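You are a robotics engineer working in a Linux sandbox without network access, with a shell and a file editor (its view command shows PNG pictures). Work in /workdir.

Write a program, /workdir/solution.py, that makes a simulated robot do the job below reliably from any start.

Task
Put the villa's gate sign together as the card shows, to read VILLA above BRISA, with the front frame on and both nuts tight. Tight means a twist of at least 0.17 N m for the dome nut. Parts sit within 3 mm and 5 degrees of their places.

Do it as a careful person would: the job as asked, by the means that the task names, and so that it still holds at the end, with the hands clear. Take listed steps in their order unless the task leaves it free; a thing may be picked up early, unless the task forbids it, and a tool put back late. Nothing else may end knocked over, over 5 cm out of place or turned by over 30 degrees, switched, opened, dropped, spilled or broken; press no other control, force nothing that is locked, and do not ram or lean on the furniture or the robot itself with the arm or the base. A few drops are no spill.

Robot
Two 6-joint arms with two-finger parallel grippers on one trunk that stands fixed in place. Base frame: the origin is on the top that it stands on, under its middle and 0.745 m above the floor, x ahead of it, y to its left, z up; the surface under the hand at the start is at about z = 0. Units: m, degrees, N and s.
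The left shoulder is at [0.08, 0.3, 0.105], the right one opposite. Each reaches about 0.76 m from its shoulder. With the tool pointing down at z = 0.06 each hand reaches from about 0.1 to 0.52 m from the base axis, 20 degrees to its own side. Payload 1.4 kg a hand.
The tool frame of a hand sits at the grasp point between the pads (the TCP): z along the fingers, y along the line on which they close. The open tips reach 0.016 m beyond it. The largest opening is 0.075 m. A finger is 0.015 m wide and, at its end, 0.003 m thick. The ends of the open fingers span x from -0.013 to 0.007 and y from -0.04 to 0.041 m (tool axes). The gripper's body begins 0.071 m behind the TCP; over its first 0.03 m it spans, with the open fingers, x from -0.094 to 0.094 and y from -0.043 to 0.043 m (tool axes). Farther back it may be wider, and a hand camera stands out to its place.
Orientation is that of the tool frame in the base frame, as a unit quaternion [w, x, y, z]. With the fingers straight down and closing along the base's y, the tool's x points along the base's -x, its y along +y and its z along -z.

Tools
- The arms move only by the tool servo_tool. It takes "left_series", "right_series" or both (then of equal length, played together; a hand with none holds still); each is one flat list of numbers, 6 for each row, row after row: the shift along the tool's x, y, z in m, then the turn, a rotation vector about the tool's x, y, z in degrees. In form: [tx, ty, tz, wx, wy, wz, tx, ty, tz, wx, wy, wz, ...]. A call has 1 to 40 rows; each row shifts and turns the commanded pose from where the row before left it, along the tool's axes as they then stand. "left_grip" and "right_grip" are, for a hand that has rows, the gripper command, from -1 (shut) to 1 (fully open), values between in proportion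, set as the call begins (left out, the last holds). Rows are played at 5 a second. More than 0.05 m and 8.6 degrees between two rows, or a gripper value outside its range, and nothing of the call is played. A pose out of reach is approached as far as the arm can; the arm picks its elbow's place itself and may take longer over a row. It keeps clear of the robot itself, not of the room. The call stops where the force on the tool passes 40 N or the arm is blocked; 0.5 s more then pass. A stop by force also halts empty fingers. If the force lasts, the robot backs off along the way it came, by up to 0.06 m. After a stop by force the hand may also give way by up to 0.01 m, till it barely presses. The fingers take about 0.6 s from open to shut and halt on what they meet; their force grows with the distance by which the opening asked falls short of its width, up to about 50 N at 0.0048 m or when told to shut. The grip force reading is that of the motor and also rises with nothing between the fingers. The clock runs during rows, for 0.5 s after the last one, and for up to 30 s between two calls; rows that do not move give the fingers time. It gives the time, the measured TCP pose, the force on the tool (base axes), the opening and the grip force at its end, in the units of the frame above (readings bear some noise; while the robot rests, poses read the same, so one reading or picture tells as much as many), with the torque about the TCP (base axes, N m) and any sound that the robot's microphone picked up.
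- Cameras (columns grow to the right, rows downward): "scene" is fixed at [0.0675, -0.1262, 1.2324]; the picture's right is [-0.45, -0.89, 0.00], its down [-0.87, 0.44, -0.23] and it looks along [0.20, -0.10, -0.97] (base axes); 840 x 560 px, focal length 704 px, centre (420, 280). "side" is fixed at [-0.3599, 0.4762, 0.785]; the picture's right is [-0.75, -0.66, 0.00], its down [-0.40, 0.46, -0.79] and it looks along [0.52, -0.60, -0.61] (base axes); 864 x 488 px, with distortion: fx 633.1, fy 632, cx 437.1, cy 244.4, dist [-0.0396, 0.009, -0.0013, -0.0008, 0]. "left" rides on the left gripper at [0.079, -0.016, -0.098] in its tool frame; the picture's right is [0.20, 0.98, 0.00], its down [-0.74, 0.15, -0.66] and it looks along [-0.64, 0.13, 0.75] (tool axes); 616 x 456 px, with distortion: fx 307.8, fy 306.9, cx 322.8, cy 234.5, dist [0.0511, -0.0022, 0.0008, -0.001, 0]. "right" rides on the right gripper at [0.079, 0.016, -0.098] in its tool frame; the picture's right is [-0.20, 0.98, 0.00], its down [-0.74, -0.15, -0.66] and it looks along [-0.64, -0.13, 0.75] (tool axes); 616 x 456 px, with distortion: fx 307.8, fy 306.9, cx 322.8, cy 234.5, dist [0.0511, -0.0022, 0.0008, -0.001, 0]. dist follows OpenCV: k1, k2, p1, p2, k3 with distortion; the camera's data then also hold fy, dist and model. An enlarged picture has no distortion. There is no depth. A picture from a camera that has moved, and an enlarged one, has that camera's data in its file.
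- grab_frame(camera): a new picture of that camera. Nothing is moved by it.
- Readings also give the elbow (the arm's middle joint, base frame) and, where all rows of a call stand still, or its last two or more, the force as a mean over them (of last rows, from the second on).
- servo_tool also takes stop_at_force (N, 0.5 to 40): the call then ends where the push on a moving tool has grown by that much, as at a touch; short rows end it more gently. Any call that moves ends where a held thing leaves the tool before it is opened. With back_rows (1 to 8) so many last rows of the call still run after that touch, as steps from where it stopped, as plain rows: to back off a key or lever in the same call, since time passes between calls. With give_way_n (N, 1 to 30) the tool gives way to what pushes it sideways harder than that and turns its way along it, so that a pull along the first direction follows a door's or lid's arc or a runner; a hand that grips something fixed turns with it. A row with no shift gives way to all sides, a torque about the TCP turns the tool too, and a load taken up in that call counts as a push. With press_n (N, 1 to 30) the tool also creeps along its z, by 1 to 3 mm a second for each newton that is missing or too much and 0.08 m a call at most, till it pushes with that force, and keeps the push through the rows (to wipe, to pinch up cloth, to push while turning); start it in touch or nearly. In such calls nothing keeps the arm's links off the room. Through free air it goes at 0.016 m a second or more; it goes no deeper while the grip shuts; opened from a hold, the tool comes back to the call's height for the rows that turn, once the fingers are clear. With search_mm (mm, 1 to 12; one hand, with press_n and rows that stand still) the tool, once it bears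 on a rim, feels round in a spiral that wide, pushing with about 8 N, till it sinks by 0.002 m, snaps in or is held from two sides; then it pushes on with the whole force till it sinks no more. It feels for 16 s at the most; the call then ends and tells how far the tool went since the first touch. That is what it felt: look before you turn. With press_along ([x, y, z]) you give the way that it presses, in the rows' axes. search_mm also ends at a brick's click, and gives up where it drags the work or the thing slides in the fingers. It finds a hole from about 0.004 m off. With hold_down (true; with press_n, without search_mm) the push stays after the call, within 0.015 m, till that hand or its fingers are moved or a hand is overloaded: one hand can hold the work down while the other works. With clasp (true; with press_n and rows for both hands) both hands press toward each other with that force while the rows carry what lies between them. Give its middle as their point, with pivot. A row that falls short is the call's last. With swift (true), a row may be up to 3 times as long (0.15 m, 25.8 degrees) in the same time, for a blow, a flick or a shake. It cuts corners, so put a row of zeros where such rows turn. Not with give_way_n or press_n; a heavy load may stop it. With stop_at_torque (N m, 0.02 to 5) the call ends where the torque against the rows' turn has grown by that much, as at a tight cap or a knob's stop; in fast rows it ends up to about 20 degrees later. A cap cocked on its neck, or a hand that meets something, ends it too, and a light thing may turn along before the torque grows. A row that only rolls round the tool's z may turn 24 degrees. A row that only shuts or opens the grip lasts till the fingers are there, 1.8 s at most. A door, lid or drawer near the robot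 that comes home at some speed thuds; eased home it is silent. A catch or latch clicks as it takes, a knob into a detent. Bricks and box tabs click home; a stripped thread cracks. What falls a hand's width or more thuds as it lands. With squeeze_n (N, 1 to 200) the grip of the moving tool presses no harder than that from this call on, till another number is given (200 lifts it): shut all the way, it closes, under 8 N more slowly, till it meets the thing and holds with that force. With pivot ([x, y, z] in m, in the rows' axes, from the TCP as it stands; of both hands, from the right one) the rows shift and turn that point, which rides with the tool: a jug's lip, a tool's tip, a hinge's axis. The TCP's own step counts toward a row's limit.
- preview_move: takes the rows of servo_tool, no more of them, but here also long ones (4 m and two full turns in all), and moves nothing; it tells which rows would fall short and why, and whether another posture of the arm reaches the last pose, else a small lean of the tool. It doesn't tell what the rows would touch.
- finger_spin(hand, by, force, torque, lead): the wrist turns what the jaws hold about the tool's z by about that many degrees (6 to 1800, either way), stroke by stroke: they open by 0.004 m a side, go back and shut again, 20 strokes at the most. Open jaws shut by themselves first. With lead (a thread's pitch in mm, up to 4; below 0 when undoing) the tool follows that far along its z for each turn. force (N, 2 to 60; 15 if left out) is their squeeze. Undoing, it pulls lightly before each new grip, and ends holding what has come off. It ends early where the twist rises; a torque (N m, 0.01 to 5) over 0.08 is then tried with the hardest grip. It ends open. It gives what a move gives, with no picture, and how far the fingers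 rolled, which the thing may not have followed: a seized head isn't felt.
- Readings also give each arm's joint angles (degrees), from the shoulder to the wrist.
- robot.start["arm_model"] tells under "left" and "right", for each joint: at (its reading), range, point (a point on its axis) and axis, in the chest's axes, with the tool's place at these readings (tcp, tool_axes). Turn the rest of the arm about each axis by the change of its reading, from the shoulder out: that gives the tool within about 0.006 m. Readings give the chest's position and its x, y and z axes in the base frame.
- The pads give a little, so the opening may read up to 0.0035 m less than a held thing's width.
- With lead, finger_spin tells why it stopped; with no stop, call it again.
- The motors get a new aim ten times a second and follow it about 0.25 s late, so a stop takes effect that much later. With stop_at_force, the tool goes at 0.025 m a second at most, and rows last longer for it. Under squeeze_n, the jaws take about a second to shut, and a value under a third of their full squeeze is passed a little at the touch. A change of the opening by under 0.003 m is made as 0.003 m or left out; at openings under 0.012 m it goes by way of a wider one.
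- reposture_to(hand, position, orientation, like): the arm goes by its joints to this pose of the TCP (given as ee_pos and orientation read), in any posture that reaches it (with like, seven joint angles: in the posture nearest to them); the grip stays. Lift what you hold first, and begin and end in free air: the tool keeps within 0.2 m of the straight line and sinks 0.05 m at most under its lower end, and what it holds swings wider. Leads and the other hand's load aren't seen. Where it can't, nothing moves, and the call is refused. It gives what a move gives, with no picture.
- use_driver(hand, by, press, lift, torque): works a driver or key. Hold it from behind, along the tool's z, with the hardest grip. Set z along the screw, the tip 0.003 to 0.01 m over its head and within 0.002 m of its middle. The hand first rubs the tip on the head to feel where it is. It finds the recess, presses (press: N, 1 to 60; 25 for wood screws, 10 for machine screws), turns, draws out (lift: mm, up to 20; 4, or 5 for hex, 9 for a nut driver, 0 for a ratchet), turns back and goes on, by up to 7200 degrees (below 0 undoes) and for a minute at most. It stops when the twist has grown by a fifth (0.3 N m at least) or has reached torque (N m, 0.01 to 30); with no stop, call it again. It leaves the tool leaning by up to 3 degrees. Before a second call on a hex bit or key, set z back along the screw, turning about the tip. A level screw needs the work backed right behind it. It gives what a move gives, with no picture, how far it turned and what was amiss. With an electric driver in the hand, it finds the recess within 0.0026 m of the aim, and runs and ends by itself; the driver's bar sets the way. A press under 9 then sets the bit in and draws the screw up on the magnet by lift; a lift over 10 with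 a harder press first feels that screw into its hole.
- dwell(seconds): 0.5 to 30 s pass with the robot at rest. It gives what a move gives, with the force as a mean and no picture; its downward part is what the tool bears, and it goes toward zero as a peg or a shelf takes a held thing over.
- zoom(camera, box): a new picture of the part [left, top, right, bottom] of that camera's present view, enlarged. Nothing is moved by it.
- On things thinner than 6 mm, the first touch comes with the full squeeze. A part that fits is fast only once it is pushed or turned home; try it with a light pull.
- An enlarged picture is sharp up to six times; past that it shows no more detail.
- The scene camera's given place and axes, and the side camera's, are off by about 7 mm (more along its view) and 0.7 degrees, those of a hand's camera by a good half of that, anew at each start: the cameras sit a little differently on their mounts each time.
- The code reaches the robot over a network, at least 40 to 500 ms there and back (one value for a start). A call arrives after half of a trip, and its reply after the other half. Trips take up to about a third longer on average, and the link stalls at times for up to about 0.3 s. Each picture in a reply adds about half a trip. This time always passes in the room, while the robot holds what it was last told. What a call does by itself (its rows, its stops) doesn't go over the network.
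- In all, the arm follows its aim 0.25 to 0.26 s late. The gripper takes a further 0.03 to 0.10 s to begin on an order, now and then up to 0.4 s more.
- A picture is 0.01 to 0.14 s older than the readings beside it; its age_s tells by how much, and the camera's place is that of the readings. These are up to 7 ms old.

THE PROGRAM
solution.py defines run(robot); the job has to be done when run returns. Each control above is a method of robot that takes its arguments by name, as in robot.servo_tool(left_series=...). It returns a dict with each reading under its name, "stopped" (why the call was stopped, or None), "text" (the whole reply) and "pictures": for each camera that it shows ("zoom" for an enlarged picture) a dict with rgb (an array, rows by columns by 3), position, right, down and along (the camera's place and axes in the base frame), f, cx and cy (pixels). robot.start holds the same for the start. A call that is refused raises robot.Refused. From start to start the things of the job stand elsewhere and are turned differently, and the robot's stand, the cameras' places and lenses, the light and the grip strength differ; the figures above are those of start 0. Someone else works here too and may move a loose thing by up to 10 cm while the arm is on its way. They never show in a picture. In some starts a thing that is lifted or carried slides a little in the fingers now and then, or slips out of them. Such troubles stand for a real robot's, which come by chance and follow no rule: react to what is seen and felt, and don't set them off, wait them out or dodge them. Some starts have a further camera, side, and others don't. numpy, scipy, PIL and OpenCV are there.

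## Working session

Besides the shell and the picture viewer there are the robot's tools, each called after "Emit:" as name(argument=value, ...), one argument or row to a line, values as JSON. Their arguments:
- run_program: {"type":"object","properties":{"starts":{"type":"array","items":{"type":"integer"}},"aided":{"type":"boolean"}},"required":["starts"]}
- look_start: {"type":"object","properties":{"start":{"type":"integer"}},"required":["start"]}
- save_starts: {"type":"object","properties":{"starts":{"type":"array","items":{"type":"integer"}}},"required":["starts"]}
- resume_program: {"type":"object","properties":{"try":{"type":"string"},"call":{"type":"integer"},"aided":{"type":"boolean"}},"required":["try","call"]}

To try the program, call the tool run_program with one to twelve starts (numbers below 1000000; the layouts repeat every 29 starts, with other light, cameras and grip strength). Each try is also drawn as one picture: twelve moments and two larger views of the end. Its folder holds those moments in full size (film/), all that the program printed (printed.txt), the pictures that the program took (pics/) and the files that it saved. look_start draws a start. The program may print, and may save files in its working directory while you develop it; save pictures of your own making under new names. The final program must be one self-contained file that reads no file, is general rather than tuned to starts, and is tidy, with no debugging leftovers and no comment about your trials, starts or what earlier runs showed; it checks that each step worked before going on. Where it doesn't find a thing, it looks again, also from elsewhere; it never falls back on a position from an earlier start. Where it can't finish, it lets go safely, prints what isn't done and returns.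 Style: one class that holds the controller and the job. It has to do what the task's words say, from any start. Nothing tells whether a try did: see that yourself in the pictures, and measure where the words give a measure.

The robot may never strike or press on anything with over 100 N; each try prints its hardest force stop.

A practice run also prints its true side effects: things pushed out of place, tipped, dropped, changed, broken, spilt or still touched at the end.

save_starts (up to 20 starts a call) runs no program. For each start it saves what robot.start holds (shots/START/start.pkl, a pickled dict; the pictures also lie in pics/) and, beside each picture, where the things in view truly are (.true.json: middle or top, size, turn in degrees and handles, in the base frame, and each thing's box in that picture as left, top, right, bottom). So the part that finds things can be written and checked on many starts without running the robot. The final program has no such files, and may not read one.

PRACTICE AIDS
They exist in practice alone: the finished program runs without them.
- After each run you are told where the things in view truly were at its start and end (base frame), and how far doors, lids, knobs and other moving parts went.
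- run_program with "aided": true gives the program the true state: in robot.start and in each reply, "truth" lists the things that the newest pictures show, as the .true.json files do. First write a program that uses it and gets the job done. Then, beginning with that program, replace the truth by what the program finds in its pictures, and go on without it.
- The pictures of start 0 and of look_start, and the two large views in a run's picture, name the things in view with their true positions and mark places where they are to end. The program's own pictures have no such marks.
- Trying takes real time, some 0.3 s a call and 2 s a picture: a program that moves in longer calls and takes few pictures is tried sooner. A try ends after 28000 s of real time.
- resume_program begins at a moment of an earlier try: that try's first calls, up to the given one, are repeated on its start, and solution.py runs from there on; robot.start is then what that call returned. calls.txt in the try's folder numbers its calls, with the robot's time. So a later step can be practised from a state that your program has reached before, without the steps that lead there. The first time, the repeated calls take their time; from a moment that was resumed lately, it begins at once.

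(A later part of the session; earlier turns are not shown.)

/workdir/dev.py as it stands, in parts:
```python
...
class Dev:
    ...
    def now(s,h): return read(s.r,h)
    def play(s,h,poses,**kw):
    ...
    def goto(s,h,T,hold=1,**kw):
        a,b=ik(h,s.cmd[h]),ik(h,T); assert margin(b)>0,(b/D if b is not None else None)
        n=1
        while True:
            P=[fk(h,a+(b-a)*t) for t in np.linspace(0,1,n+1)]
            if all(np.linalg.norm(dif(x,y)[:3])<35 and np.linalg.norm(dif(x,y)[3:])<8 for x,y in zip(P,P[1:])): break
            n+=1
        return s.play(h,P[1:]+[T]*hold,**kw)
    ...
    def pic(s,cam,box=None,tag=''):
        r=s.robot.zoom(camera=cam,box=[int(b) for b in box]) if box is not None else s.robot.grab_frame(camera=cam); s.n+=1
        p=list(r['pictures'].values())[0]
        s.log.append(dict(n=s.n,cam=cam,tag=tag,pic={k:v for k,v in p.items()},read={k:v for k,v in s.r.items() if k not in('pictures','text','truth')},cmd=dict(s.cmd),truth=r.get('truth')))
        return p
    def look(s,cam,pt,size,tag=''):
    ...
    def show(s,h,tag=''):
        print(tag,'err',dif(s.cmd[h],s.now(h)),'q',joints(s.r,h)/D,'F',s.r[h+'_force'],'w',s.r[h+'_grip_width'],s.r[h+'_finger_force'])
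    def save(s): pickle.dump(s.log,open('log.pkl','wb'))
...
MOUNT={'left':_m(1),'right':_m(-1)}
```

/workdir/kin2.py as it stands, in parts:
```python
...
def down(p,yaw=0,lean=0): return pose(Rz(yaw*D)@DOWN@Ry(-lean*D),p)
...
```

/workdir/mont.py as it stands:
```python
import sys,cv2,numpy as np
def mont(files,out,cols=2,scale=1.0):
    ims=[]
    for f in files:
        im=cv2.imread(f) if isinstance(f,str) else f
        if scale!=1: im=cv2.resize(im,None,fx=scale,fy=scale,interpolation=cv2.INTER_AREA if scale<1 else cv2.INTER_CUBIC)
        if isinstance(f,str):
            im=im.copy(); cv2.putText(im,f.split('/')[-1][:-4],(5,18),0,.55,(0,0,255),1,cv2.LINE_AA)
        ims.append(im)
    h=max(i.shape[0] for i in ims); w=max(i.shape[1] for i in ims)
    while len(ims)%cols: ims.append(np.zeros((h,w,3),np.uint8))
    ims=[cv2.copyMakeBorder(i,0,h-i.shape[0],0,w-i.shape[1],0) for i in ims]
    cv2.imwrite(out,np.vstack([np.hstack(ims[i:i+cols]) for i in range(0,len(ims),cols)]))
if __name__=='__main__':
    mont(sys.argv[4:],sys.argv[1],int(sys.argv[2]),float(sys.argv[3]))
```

```bash
cd /workdir; ls runs; cat runs/*4_start0/printed.txt | cut -c1-170
```

```text
003_start0
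004_start0
start err [0. 0. 0. 0. 0. 0.] q [ 0.4 25.7 73.8 82.5 89.8  0.4] F [-0.5, 0.7, 0.2] w 0.075 0.0
zero err [ 0.    0.2   0.    0.   -0.    0.11] q [ 0.4 25.7 73.8 82.5 89.8  0.4] F [0.2, -0.5, -0.5] w 0.075 0.1
zero err [ 0.    0.2   0.    0.   -0.    0.11] q [ 0.4 25.7 73.8 82.5 89.8  0.4] F [-0.7, -0.5, 0.4] w 0.075 0.0
zero err [ 0.    0.2   0.    0.   -0.    0.11] q [ 0.4 25.7 73.8 82.5 89.8  0.4] F [1.4, 0.7, -0.2] w 0.075 0.0
above err [ 1.9  -0.2   1.1  -0.24 -0.08 -0.14] q [-35.6  25.5  81.   73.4  90.1 -18.4] F [1.5, -1.4, 0.5] w 0.075 0.0
low err [ 1.8  -0.5   2.3  -0.39 -0.29 -0.02] q [-35.6  26.3  88.6  64.6  90.2 -18.6] F [0.4, -0.8, 0.2] w 0.075 0.0
ax0 1 err [ 0.8  -0.2   1.6  -0.26 -0.19  0.09] q [-35.6  26.4  88.6  64.7  90.2 -18.6] F [-0.2, 0.2, -0.7] w 0.075 0.1
ax0 1 err [ 0.1   0.3   1.1  -0.24 -0.08  0.09] q [-35.5  26.6  88.6  64.7  90.2 -18.6] F [0.4, 0.3, 0.3] w 0.075 0.0
ax0 1 err [-0.9   0.3   1.1  -0.24 -0.08  0.09] q [-35.5  26.6  88.6  64.7  90.2 -18.6] F [-1.0, 0.2, -0.1] w 0.075 0.1
ax0 1 err [-1.1  -0.1   0.6  -0.24 -0.08  0.09] q [-35.5  26.8  88.3  64.7  90.2 -18.6] F [-1.1, 0.3, -0.9] w 0.075 0.1
ax0 1 err [-1.2  -0.3  -0.1  -0.24 -0.08  0.09] q [-35.4  27.   88.2  64.7  90.1 -18.5] F [-1.2, -0.1, 0.7] w 0.075 0.1
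ax0 1 err [-1.2  -0.7   0.4  -0.26 -0.19  0.09] q [-35.4  27.1  87.9  64.8  90.1 -18.4] F [-0.7, 0.2, 0.1] w 0.075 0.0
ax0 -1 err [-0.2  -0.7   0.2  -0.26 -0.19  0.09] q [-35.4  27.2  87.9  64.8  90.1 -18.4] F [0.3, 0.1, -0.5] w 0.075 0.1
ax0 -1 err [ 0.4  -0.8  -0.3  -0.26 -0.19 -0.02] q [-35.4  27.1  88.   64.6  90.1 -18.4] F [0.9, 0.2, 0.5] w 0.075 0.1
ax0 -1 err [ 1.2  -0.9  -0.3  -0.26 -0.19 -0.02] q [-35.5  27.1  88.   64.7  90.1 -18.5] F [0.7, -0.7, -0.2] w 0.075 0.1
ax0 -1 err [ 0.6  -0.3  -1.2  -0.1   0.13 -0.14] q [-35.5  27.1  88.3  64.6  90.2 -18.5] F [0.8, -0.4, 0.0] w 0.075 0.1
ax0 -1 err [ 0.9  -0.4  -1.4  -0.08  0.24 -0.02] q [-35.6  27.   88.4  64.6  90.2 -18.5] F [-0.4, 0.2, -0.2] w 0.075 0.0
ax0 -1 err [ 0.8   0.4  -1.6  -0.08  0.24 -0.02] q [-35.6  26.8  88.9  64.5  90.2 -18.5] F [0.9, 0.7, 0.4] w 0.075 0.0
ax1 1 err [ 0.2   0.3  -1.   -0.1   0.13 -0.02] q [-35.5  26.5  89.1  64.4  90.2 -18.5] F [0.4, -0.1, 0.0] w 0.075 0.0
ax1 1 err [ 0.   -0.4  -1.1  -0.08  0.24 -0.02] q [-35.5  26.4  89.3  64.4  90.1 -18.5] F [-1.0, 0.9, -0.4] w 0.075 0.1
ax1 1 err [ 0.5  -0.4  -1.1  -0.08  0.24  0.09] q [-35.4  26.4  89.4  64.4  90.1 -18.4] F [-0.1, 0.0, 0.2] w 0.075 0.0
ax1 1 err [-0.4  -0.7  -1.   -0.08  0.24  0.09] q [-35.3  26.2  89.7  64.3  90.1 -18.4] F [0.1, 0.1, 1.0] w 0.075 0.1
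ax1 1 err [-0.6  -0.7  -0.8  -0.08  0.24  0.09] q [-35.2  25.9  90.   64.2  90.1 -18.3] F [-0.3, -0.6, 0.1] w 0.075 0.1
ax1 1 err [-0.3  -0.9  -0.7  -0.1   0.13 -0.02] q [-35.1  25.9  90.   64.2  90.1 -18.1] F [-0.9, -0.8, -0.2] w 0.075 0.1
ax1 -1 err [-0.6  -0.2  -0.7  -0.1   0.13 -0.02] q [-35.2  25.9  90.   64.2  90.1 -18.2] F [1.0, 0.0, 0.0] w 0.075 0.1
ax1 -1 err [-0.5   0.8  -0.6  -0.1   0.13 -0.02] q [-35.2  25.9  90.   64.2  90.1 -18.2] F [0.8, -0.2, 0.3] w 0.075 0.1
ax1 -1 err [-0.8   1.4  -0.8  -0.1   0.13 -0.14] q [-35.3  25.9  90.   64.2  90.1 -18.2] F [-0.1, 0.0, 0.5] w 0.075 0.0
ax1 -1 err [-0.5   1.3  -0.3  -0.23  0.03 -0.14] q [-35.4  25.9  89.8  64.2  90.1 -18.3] F [-0.8, 0.1, 0.1] w 0.075 0.1
ax1 -1 err [-1.    1.4  -0.2  -0.23  0.03 -0.02] q [-35.5  25.9  89.8  64.2  90.1 -18.5] F [-0.6, 0.7, 0.1] w 0.075 0.0
ax1 -1 err [ 0.5   0.9   0.9  -0.26 -0.19 -0.02] q [-35.6  26.1  89.3  64.3  90.1 -18.6] F [-0.4, 1.0, 0.0] w 0.075 0.0
ax2 1 err [ 0.9   0.3   0.5  -0.26 -0.19 -0.02] q [-35.6  26.2  89.   64.5  90.2 -18.6] F [1.1, 0.1, 0.2] w 0.075 0.0
ax2 1 err [ 0.8   0.3  -0.   -0.24 -0.08 -0.02] q [-35.6  26.2  88.9  64.7  90.1 -18.6] F [-1.4, 0.7, -0.1] w 0.075 0.0
ax2 1 err [ 0.    0.8  -0.9  -0.24 -0.08 -0.02] q [-35.6  26.2  88.9  64.8  90.1 -18.6] F [-1.2, 0.6, 0.6] w 0.075 0.1
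ax2 1 err [ 0.5   0.6  -0.4  -0.24 -0.08 -0.02] q [-35.6  26.2  88.5  65.1  90.1 -18.6] F [-0.3, 0.3, 0.0] w 0.075 0.1
ax2 1 err [ 0.3   0.7  -1.3  -0.24 -0.08 -0.02] q [-35.6  26.2  88.5  65.2  90.1 -18.6] F [0.9, 0.4, -0.9] w 0.075 0.1
ax2 1 err [-0.1   0.9  -2.   -0.1   0.13 -0.02] q [-35.6  26.2  88.5  65.4  90.1 -18.6] F [0.1, 0.7, 0.0] w 0.075 0.1
ax2 -1 err [-0.1   0.8  -1.   -0.1   0.13 -0.02] q [-35.6  26.2  88.5  65.4  90.1 -18.6] F [-0.5, -0.6, -0.1] w 0.075 0.0
ax2 -1 err [ 0.1   0.7  -0.1  -0.23  0.03 -0.02] q [-35.6  26.2  88.5  65.3  90.1 -18.6] F [1.0, -0.2, 0.6] w 0.075 0.1
ax2 -1 err [ 0.2   0.5   0.6  -0.24 -0.08 -0.02] q [-35.6  26.2  88.5  65.2  90.1 -18.6] F [0.4, -0.3, 0.3] w 0.075 0.0
ax2 -1 err [ 0.2   0.5   1.6  -0.24 -0.08 -0.02] q [-35.6  26.2  88.5  65.2  90.1 -18.6] F [1.1, 0.5, -0.2] w 0.075 0.0
ax2 -1 err [ 1.1  -0.1   1.5  -0.37 -0.18 -0.02] q [-35.6  26.2  88.7  64.8  90.1 -18.6] F [0.4, -0.5, 0.2] w 0.075 0.0
ax2 -1 err [ 0.8   0.3   1.6  -0.24 -0.08 -0.14] q [-35.6  26.2  89.   64.6  90.1 -18.6] F [0.4, -0.3, -0.1] w 0.075 0.1
ax3 1 err [-0.2   0.4   0.7  -0.26  0.08 -0.13] q [-35.8  26.5  88.8  64.9  89.9 -18.7] F [0.4, 0.1, -0.6] w 0.075 0.1
ax3 1 err [-0.1   0.8   0.5  -0.27  0.24 -0.13] q [-35.9  26.9  88.3  65.4  89.5 -18.8] F [-2.8, 1.0, -1.0] w 0.075 0.0
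ax3 1 err [ 0.3   0.4   0.3  -0.19  0.27 -0.13] q [-36.1  27.4  87.7  65.8  89.1 -19. ] F [0.0, 0.5, 0.0] w 0.075 0.0
ax3 1 err [ 0.1   0.    0.3  -0.48  0.12 -0.13] q [-36.3  27.4  87.7  65.8  88.9 -19.1] F [0.0, 0.6, 0.1] w 0.075 0.1
ax3 1 err [ 0.    0.2   0.8  -0.3   0.02 -0.13] q [-36.5  27.7  87.2  66.5  88.3 -19.4] F [-0.7, 0.7, -1.1] w 0.075 0.1
ax3 1 err [ 0.3   0.1   0.7  -0.4   0.31 -0.26] q [-36.6  28.2  86.5  67.1  88.1 -19.4] F [-1.5, 0.8, -0.1] w 0.075 0.0
ax3 -1 err [ 0.6  -0.5   0.2   0.17  0.06 -0.02] q [-36.7  28.2  86.6  66.9  87.9 -19.8] F [-1.1, -0.3, 0.0] w 0.075 0.0
ax3 -1 err [ 0.6  -0.4   0.3   0.46  0.21  0.1 ] q [-36.6  28.2  86.6  66.9  88.2 -19.6] F [0.3, 0.6, 0.8] w 0.075 0.0
ax3 -1 err [-0.3  -0.1  -1.1   0.49  0.16  0.09] q [-36.5  27.7  87.6  66.   88.5 -19.6] F [0.3, -0.2, -0.2] w 0.075 0.1
ax3 -1 err [-0.5  -1.   -1.3   0.51  0.01  0.09] q [-36.4  27.4  87.9  65.6  88.8 -19.5] F [0.0, -0.8, 0.2] w 0.075 0.1
ax3 -1 err [-0.7  -0.9  -1.4   0.34  0.22  0.09] q [-36.2  27.1  88.4  65.1  89.4 -19.3] F [0.8, -0.4, 0.0] w 0.075 0.1
ax3 -1 err [-0.6  -1.   -1.1   0.73  0.24  0.2 ] q [-36.1  27.1  88.4  65.1  89.6 -19.3] F [-1.0, -0.7, -0.1] w 0.075 0.0
ax4 1 err [-0.9  -0.8  -0.9   0.54 -0.    0.32] q [-36.   27.1  88.4  65.2  89.8 -19.2] F [-0.4, 0.2, -0.2] w 0.075 0.0
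ax4 1 err [-0.2   0.1  -0.3   0.23 -0.22 -0.14] q [-35.6  27.1  88.2  65.4  90.3 -18.6] F [0.3, 0.1, -0.7] w 0.075 0.0
ax4 1 err [ 0.6   0.1   0.    0.04 -0.46 -0.02] q [-35.5  27.4  87.7  65.8  90.6 -18.5] F [-0.2, 0.2, -0.6] w 0.075 0.1
ax4 1 err [ 0.   -0.6   0.7   0.12 -0.4  -0.02] q [-35.5  27.8  87.1  66.5  90.9 -18.5] F [-2.1, -0.3, 0.1] w 0.075 0.0
ax4 1 err [-0.5  -0.6   0.1  -0.05 -0.52  0.09] q [-35.4  28.   87.1  66.6  91.2 -18.4] F [-0.8, 0.2, -0.6] w 0.075 0.0
ax4 1 err [-0.8  -0.6   0.4  -0.04 -0.21  0.09] q [-35.2  28.6  86.2  67.5  91.6 -18.3] F [-0.4, -0.7, -0.3] w 0.075 0.1
ax4 -1 err [-0.5  -0.6   0.3  -0.06  0.17  0.09] q [-35.2  28.6  86.2  67.4  91.5 -18.3] F [-1.0, -0.5, 0.1] w 0.075 0.0
ax4 -1 err [-0.5  -0.7  -1.6  -0.08  0.56  0.09] q [-35.2  28.6  86.7  66.8  91.5 -18.3] F [0.4, -0.1, 0.0] w 0.075 0.0
ax4 -1 err [-0.1  -0.5  -1.1  -0.05  0.48 -0.02] q [-35.4  28.1  87.1  66.4  91.1 -18.3] F [0.7, -0.3, -0.9] w 0.075 0.2
ax4 -1 err [-0.3  -0.3  -0.9  -0.04  0.28 -0.02] q [-35.5  27.5  87.8  65.7  90.7 -18.5] F [-0.3, 0.7, -0.8] w 0.075 0.1
ax4 -1 err [-0.3  -0.3  -1.   -0.04  0.78 -0.02] q [-35.5  27.5  87.8  65.7  90.7 -18.5] F [0.1, -0.4, -0.3] w 0.075 0.0
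ax4 -1 err [ 0.2  -0.5  -0.9  -0.01  0.7  -0.14] q [-35.7  27.1  88.3  65.1  90.4 -18.6] F [-0.2, -0.1, 0.4] w 0.075 0.0
ax5 1 err [ 0.6   0.5  -0.9   0.16  0.32  0.06] q [-35.5  26.8  88.7  64.8  90.1 -19.1] F [1.8, -1.7, 0.5] w 0.075 0.0
ax5 1 err [ 0.1  -0.2  -1.    0.03  0.23 -0.21] q [-35.7  26.8  88.8  64.6  90.1 -19.5] F [0.8, -1.7, 0.0] w 0.075 0.0
ax5 1 err [ 0.5   0.9  -1.    0.16  0.33 -0.01] q [-35.4  26.8  88.8  64.8  90.  -20. ] F [2.9, -1.8, 0.1] w 0.075 0.1
ax5 1 err [-0.1   0.   -0.6   0.03  0.23 -0.29] q [-35.6  26.6  89.   64.6  90.1 -20.3] F [0.3, -0.3, 0.0] w 0.075 0.1
ax5 1 err [-0.2   0.   -0.6  -0.1   0.13 -0.2 ] q [-35.5  26.4  89.2  64.5  90.1 -20.8] F [0.9, 0.4, 0.0] w 0.075 0.2
ax5 1 err [-0.5  -0.1  -0.6   0.03  0.23 -0.36] q [-35.5  26.4  89.2  64.6  90.1 -21.1] F [-0.2, -0.6, 0.5] w 0.075 0.0
ax5 -1 err [-0.4  -0.3  -0.1   0.03  0.23  0.02] q [-35.5  26.4  89.   64.7  90.1 -21.1] F [-0.4, 0.1, -0.2] w 0.075 0.2
ax5 -1 err [-0.5  -0.3  -0.1   0.03  0.23  0.18] q [-35.6  26.4  89.1  64.7  90.1 -20.8] F [0.4, -0.1, -0.3] w 0.075 0.1
ax5 -1 err [-0.5  -0.3  -0.1  -0.08  0.24  0.44] q [-35.6  26.4  89.1  64.7  90.1 -20.6] F [0.5, 0.4, -0.4] w 0.075 0.1
ax5 -1 err [ 0.    0.1   0.1  -0.1   0.13  0.13] q [-35.6  26.4  89.   64.7  90.1 -19.7] F [0.1, -0.2, 0.1] w 0.075 0.0
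ax5 -1 err [-0.1   0.2   0.1  -0.1   0.13  0.29] q [-35.6  26.4  89.   64.7  90.1 -19.5] F [-0.1, -0.1, 0.1] w 0.075 0.2
ax5 -1 err [-0.2   0.2   0.1  -0.1   0.13  0.45] q [-35.7  26.4  89.   64.7  90.1 -19.1] F [0.1, -0.2, -0.9] w 0.075 0.0
yaw err [-0.8   0.3  -1.2   0.22  0.29  0.37] q [-44.8  20.7  95.2  64.4  90.1  64.8] F [1.3, -0.3, 0.0] w 0.075 0.1
yaw err [-1.4  -0.5   0.3  -0.23 -0.12 -0.37] q [-41.9  24.9  88.9  66.   90.1  28.6] F [1.2, -1.1, -0.6] w 0.075 0.1
yaw err [-1.   -1.8  -0.7   0.08  0.14 -0.57] q [-32.   21.4  94.1  64.6  90.1 -61.4] F [1.3, -0.7, -0.3] w 0.075 0.1
yaw err [-0.9   0.   -0.9  -0.04  0.25 -0.62] q [ -30.9   15.   102.7   62.5   90.1 -100.3] F [0.5, 0.5, 0.3] w 0.075 0.1
sign err [ 1.    0.6  -1.1   0.46  0.    0.23] q [ 8.9 11.1 93.8 75.1 89.6  8.6] F [0.1, -0.5, 0.0] w 0.075 0.0
sign err [ 0.   -1.2  -0.4  -0.05  0.41 -0.71] q [ 18.    6.  104.   70.3  89.9 -61.3] F [0.6, 0.7, 0.6] w 0.075 0.1
sign err [ 0.3   0.1  -1.1  -0.19  0.31  0.55] q [  1.5   2.9 107.6  69.9  90.1  80.9] F [0.2, 1.3, -0.6] w 0.075 0.0
```

```bash
cd /workdir; ls runs/004_start0 runs/004_start0/pics | grep -v json | tr '\n' ' '; P=runs/004_start0/pics; L=($(ls $P/*.png | grep -v 000_)); python3 mont.py view/a.png 3 1 ${L[0]} ${L[1]} ${L[2]} ${L[15]} ${L[21]} ${L[23]} ${L[25]} ${L[24]} ${L[26]}
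```

```text
runs/004_start0: calls.txt film film.png log.pkl pics printed.txt solution.py  runs/004_start0/pics: 000_left.png 000_right.png 000_scene.png 000_side.png 006_right.png 007_zoom.png 009_zoom.png 017_zoom.png 025_zoom.png 034_zoom.png 042_zoom.png 050_zoom.png 058_zoom.png 066_zoom.png 075_zoom.png 083_zoom.png 091_zoom.png 099_zoom.png 107_zoom.png 111_zoom.png 114_zoom.png 116_zoom.png 119_zoom.png 121_zoom.png 122_zoom.png 125_zoom.png 126_zoom.png 128_zoom.png 129_zoom.png 132_zoom.png 133_zoom.png 
```

View /workdir/view/a.png

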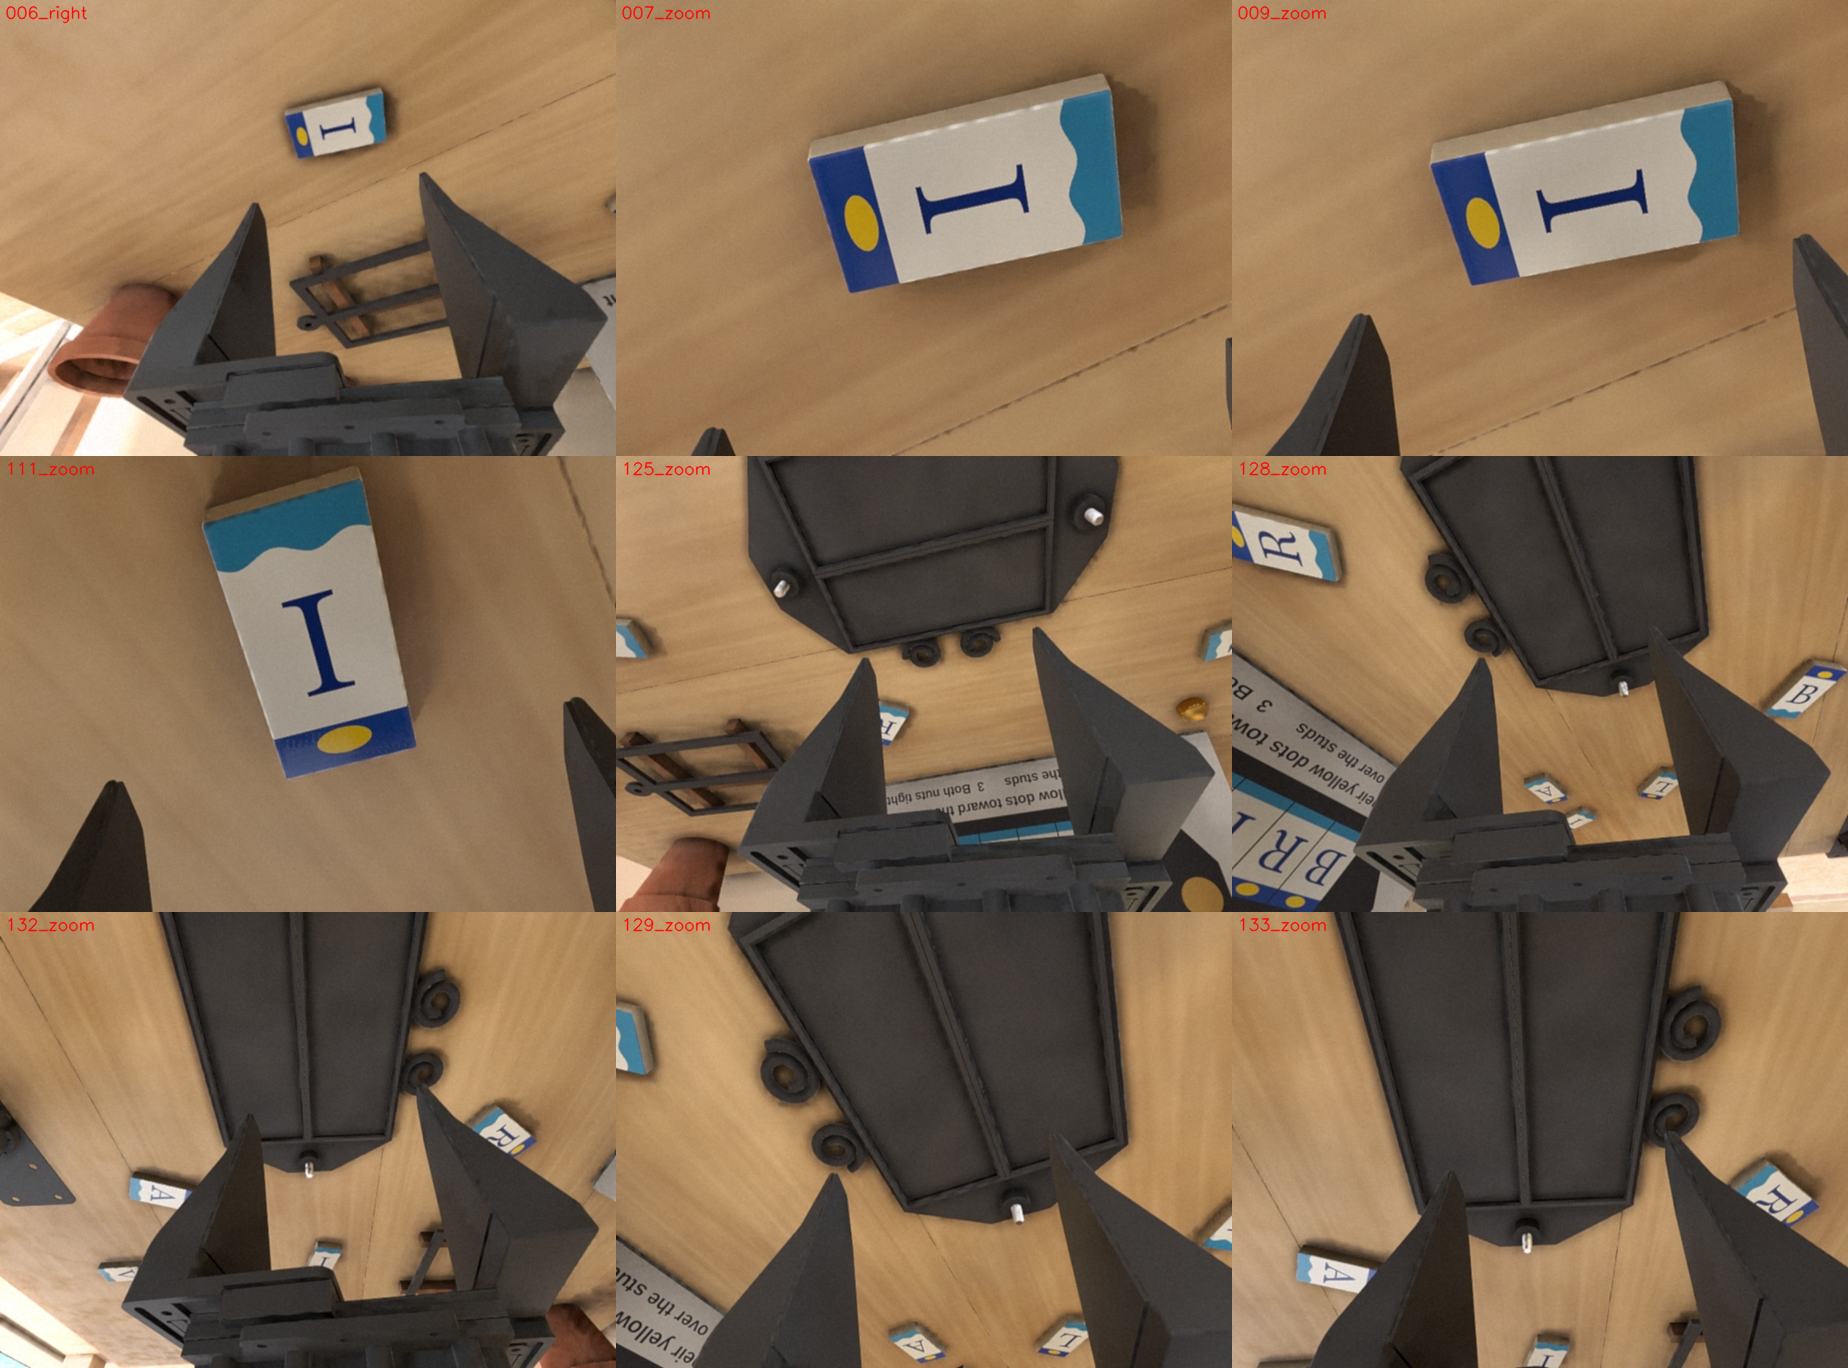

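```bash
cd /workdir; cat > solution.py <<'E'
import sys; sys.path.insert(0,'/workdir')
from dev import *
def run(robot):
    s=Dev(robot)
    T={x['name']:x for x in robot.start['truth']}
    sign=np.array([.334,.15,.01]); fr=np.array(T['front frame']['centre'])
    s.goto('left',down([.25,.55,.13],50))
    s.goto('right',down([.3,-.45,.14],-30))
    for cam in ('scene','side'):
        s.look(cam,sign,.3,'sign'); s.look(cam,fr,.3,'frame')
        for y in (.09,-.09):
            s.look(cam,sign+[0,y,0],.14,'signend');  s.look(cam,fr+[0,y,0],.14,'frameend')
    for x in robot.start['truth']:
        if x['name']=='letter tile': s.look('scene',x['centre'],.1,'tile')
        if x['name']=='dome nut': s.look('side',x['centre'],.05,'nut'); nut=np.array(x['centre'])
    h='left'
    for p,yaw,lean in (([.3,.15,.14],0,0),([.25,.15,.06],0,30),([.334,.3,.06],-90,20)):
        s.goto(h,down(p,yaw,lean)); s.pic(h,[0,0,616,456],'sign')
        for y in (.1,-.1): s.look(h,sign+[0,y,0],.06,'stud'); s.look(h,sign+[0,y*.77,0],.05,'wall')
    s.goto(h,down([.33,.3,.12],0,10))
    s.goto(h,down(nut+[-.06,0,.03],0,30)); s.look(h,nut,.05,'nut')
    s.goto(h,down([.33,.3,.12],0,10))
    s.goto(h,down([.25,.13,.06],-50,50))
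    C=s.now(h)@MOUNT[h]; p=C[:3,3]+C[:3,2]*.27; p[2]=C[2,3]+.0; print(C,p)
    az=np.degrees(np.arctan2(C[1,2],C[0,2])); print(az)
    s.goto('right',down([.33,-.25,.12],0))
    for yaw in (az+90,az+180,az):
        try: s.goto('right',down(p,yaw),right_grip=1)
        except AssertionError as e: print(e); continue
        s.look(h,p+[0,0,.06],.35,'hand');s.look(h,p+[0,0,.0],.11,'finger')
        s.play('right',[s.cmd['right']]*6,right_grip=-1); s.show('right'); s.look(h,p+[0,0,.0],.07,'finger'); s.pic('right',[230,130,430,280],'own')
    for g in (-.6,-.2,.2,.6,1):
        s.play('right',[s.cmd['right']]*6,right_grip=g); s.show('right'); s.pic('right',[230,130,450,292],'own')
    s.save()
E
```

```text
(no output)
```

Emit:
run_program(
  starts=[16],
  aided=true,
)

```text
start 16: the program ran to its end; ended at 75 s after 72 calls; force stops 0; side effects: none; picture: runs/005_start16/film.png
truly, at the start (base frame, m): letter tile middle [0.29, -0.178, 0.005], turned 57.0 degrees; letter tile middle [0.385, 0.497, 0.005], turned -63.0 degrees; letter tile middle [0.351, -0.258, 0.005], turned -6.0 degrees; letter tile middle [0.313, 0.6, 0.005], turned 170.0 degrees; letter tile middle [0.214, 0.049, 0.005], turned 7.0 degrees; letter tile middle [0.05, 0.433, 0.005], turned 36.0 degrees; letter tile middle [0.331, -0.06, 0.005], turned 156.0 degrees; letter tile middle [0.169, -0.078, 0.005], turned -154.0 degrees; letter tile middle [0.499, 0.199, 0.005], turned -179.0 degrees; letter tile middle [0.122, 0.541, 0.005], turned 148.0 degrees; front frame middle [0.527, -0.156, 0.017], turned -88.0 degrees; dome nut middle [0.414, 0.422, 0.009], turned -125.0 degrees; dome nut middle [0.399, 0.301, 0.009], turned 87.0 degrees; clay flower pot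 middle [0.405, -0.37, 0.038], turned -90.0 degrees; sign back middle [0.334, 0.15, 0.013], turned -90.0 degrees; frame rest middle [0.527, -0.156, 0.007], turned -88.0 degrees
truly, at the end (base frame, m): letter tile middle [0.29, -0.178, 0.005], turned 57.0 degrees; letter tile middle [0.385, 0.497, 0.005], turned -63.0 degrees; letter tile middle [0.351, -0.258, 0.005], turned -6.0 degrees; letter tile middle [0.313, 0.6, 0.005], turned 170.0 degrees; letter tile middle [0.214, 0.049, 0.005], turned 7.0 degrees; letter tile middle [0.05, 0.433, 0.005], turned 36.0 degrees; letter tile middle [0.331, -0.06, 0.005], turned 156.0 degrees; letter tile middle [0.169, -0.078, 0.005], turned -154.0 degrees; letter tile middle [0.499, 0.199, 0.005], turned -179.0 degrees; letter tile middle [0.122, 0.541, 0.005], turned 148.0 degrees; front frame middle [0.527, -0.156, 0.017], turned -88.0 degrees; dome nut middle [0.414, 0.422, 0.009], turned -125.0 degrees; dome nut middle [0.399, 0.301, 0.009], turned 87.0 degrees; sign back middle [0.334, 0.15, 0.013], turned -90.0 degrees; frame rest middle [0.527, -0.156, 0.007], turned -88.0 degrees; sign card middle [0.664, 0.252, 0.133], turned -87.0 degrees
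[[ 0.66  0.11  0.75  0.16]
 [ 0.74  0.12 -0.66  0.22]
 [-0.16  0.99 -0.    0.06]
 [ 0.    0.    0.    1.  ]] [0.36 0.04 0.06]
-41.61077717380185
[48.54 62.55 23.21 94.23 90.    0.15]
 err [ 1.99  0.87  1.2   0.07 -0.15 -0.23] q [ 54.1  43.6  58.   78.4  90.1 -84.2] F [-0.2, -0.5, 0.5] w 0.0 41.4
 err [ 0.19  0.77 -0.5  -0.25 -0.03  0.14] q [43.1 43.5 58.5 78.2 90.2 84.5] F [-0.4, -0.8, -1.3] w 0.0 36.9
 err [ 0.49  0.67 -0.4  -0.25 -0.03  0.14] q [43.1 43.5 58.5 78.2 90.2 84.6] F [0.0, 0.6, -0.4] w 0.015 0.1
 err [ 0.59  0.77  0.1  -0.25 -0.03  0.14] q [43.1 43.5 58.3 78.3 90.2 84.6] F [-0.1, -0.2, 0.4] w 0.0299 0.1
 err [ 0.79  0.67  0.1  -0.25 -0.03  0.14] q [43.  43.5 58.3 78.3 90.2 84.5] F [0.2, -0.3, 0.8] w 0.0451 0.1
 err [ 0.59  0.87  0.2  -0.15 -0.07  0.14] q [43.1 43.5 58.4 78.3 90.2 84.6] F [0.4, 0.7, 0.6] w 0.06 0.0
 err [ 0.59  0.77  0.1  -0.15 -0.07  0.24] q [43.1 43.5 58.4 78.3 90.2 84.5] F [0.3, 0.1, 0.2] w 0.075 0.1
```

```bash
cd /workdir; cat > lg.py <<'E'
import pickle,cv2,numpy as np
from mont import mont
def load(run): return pickle.load(open(f'/workdir/runs/{run}/log.pkl','rb'))
def bgr(e,i=None,gamma=1):
    im=np.ascontiguousarray(e['pic']['rgb'][...,::-1]).copy()
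    if gamma!=1: im=(255*(im/255.)**gamma).astype(np.uint8)
    if i is not None: cv2.putText(im,f"{i} {e['cam']} {e['tag']}",(5,18),0,.55,(0,0,255),1,cv2.LINE_AA)
    return im
def show(L,idx,out='/workdir/view/a.png',cols=3,scale=1,gamma=1): mont([bgr(L[i],i,gamma) for i in idx],out,cols,scale)
E
python3 -c "
from lg import *
L=load('005_start16'); print([(i,e['cam'],e['tag']) for i,e in enumerate(L)])
show(L,[i for i,e in enumerate(L) if e['tag'] in('hand','finger')]+[39,42,46],gamma=.6)
show(L,[2,3,8,9,35,36],'view/b.png',2,gamma=.6)
"
```

```text
[(0, 'scene', 'sign'), (1, 'scene', 'frame'), (2, 'scene', 'signend'), (3, 'scene', 'frameend'), (4, 'scene', 'signend'), (5, 'scene', 'frameend'), (6, 'side', 'sign'), (7, 'side', 'frame'), (8, 'side', 'signend'), (9, 'side', 'frameend'), (10, 'side', 'signend'), (11, 'side', 'frameend'), (12, 'scene', 'tile'), (13, 'scene', 'tile'), (14, 'scene', 'tile'), (15, 'scene', 'tile'), (16, 'scene', 'tile'), (17, 'scene', 'tile'), (18, 'scene', 'tile'), (19, 'scene', 'tile'), (20, 'scene', 'tile'), (21, 'scene', 'tile'), (22, 'side', 'nut'), (23, 'side', 'nut'), (24, 'left', 'sign'), (25, 'left', 'stud'), (26, 'left', 'wall'), (27, 'left', 'stud'), (28, 'left', 'wall'), (29, 'left', 'sign'), (30, 'left', 'stud'), (31, 'left', 'wall'), (32, 'left', 'stud'), (33, 'left', 'wall'), (34, 'left', 'sign'), (35, 'left', 'stud'), (36, 'left', 'wall'), (37, 'left', 'stud'), (38, 'left', 'wall'), (39, 'left', 'nut'), (40, 'left', 'hand'), (41, 'left', 'finger'), (42, 'left', 'finger'), (43, 'right', 'own'), (44, 'left', 'hand'), (45, 'left', 'finger'), (46, 'left', 'finger'), (47, 'right', 'own'), (48, 'right', 'own'), (49, 'right', 'own'), (50, 'right', 'own'), (51, 'right', 'own'), (52, 'right', 'own')]
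```

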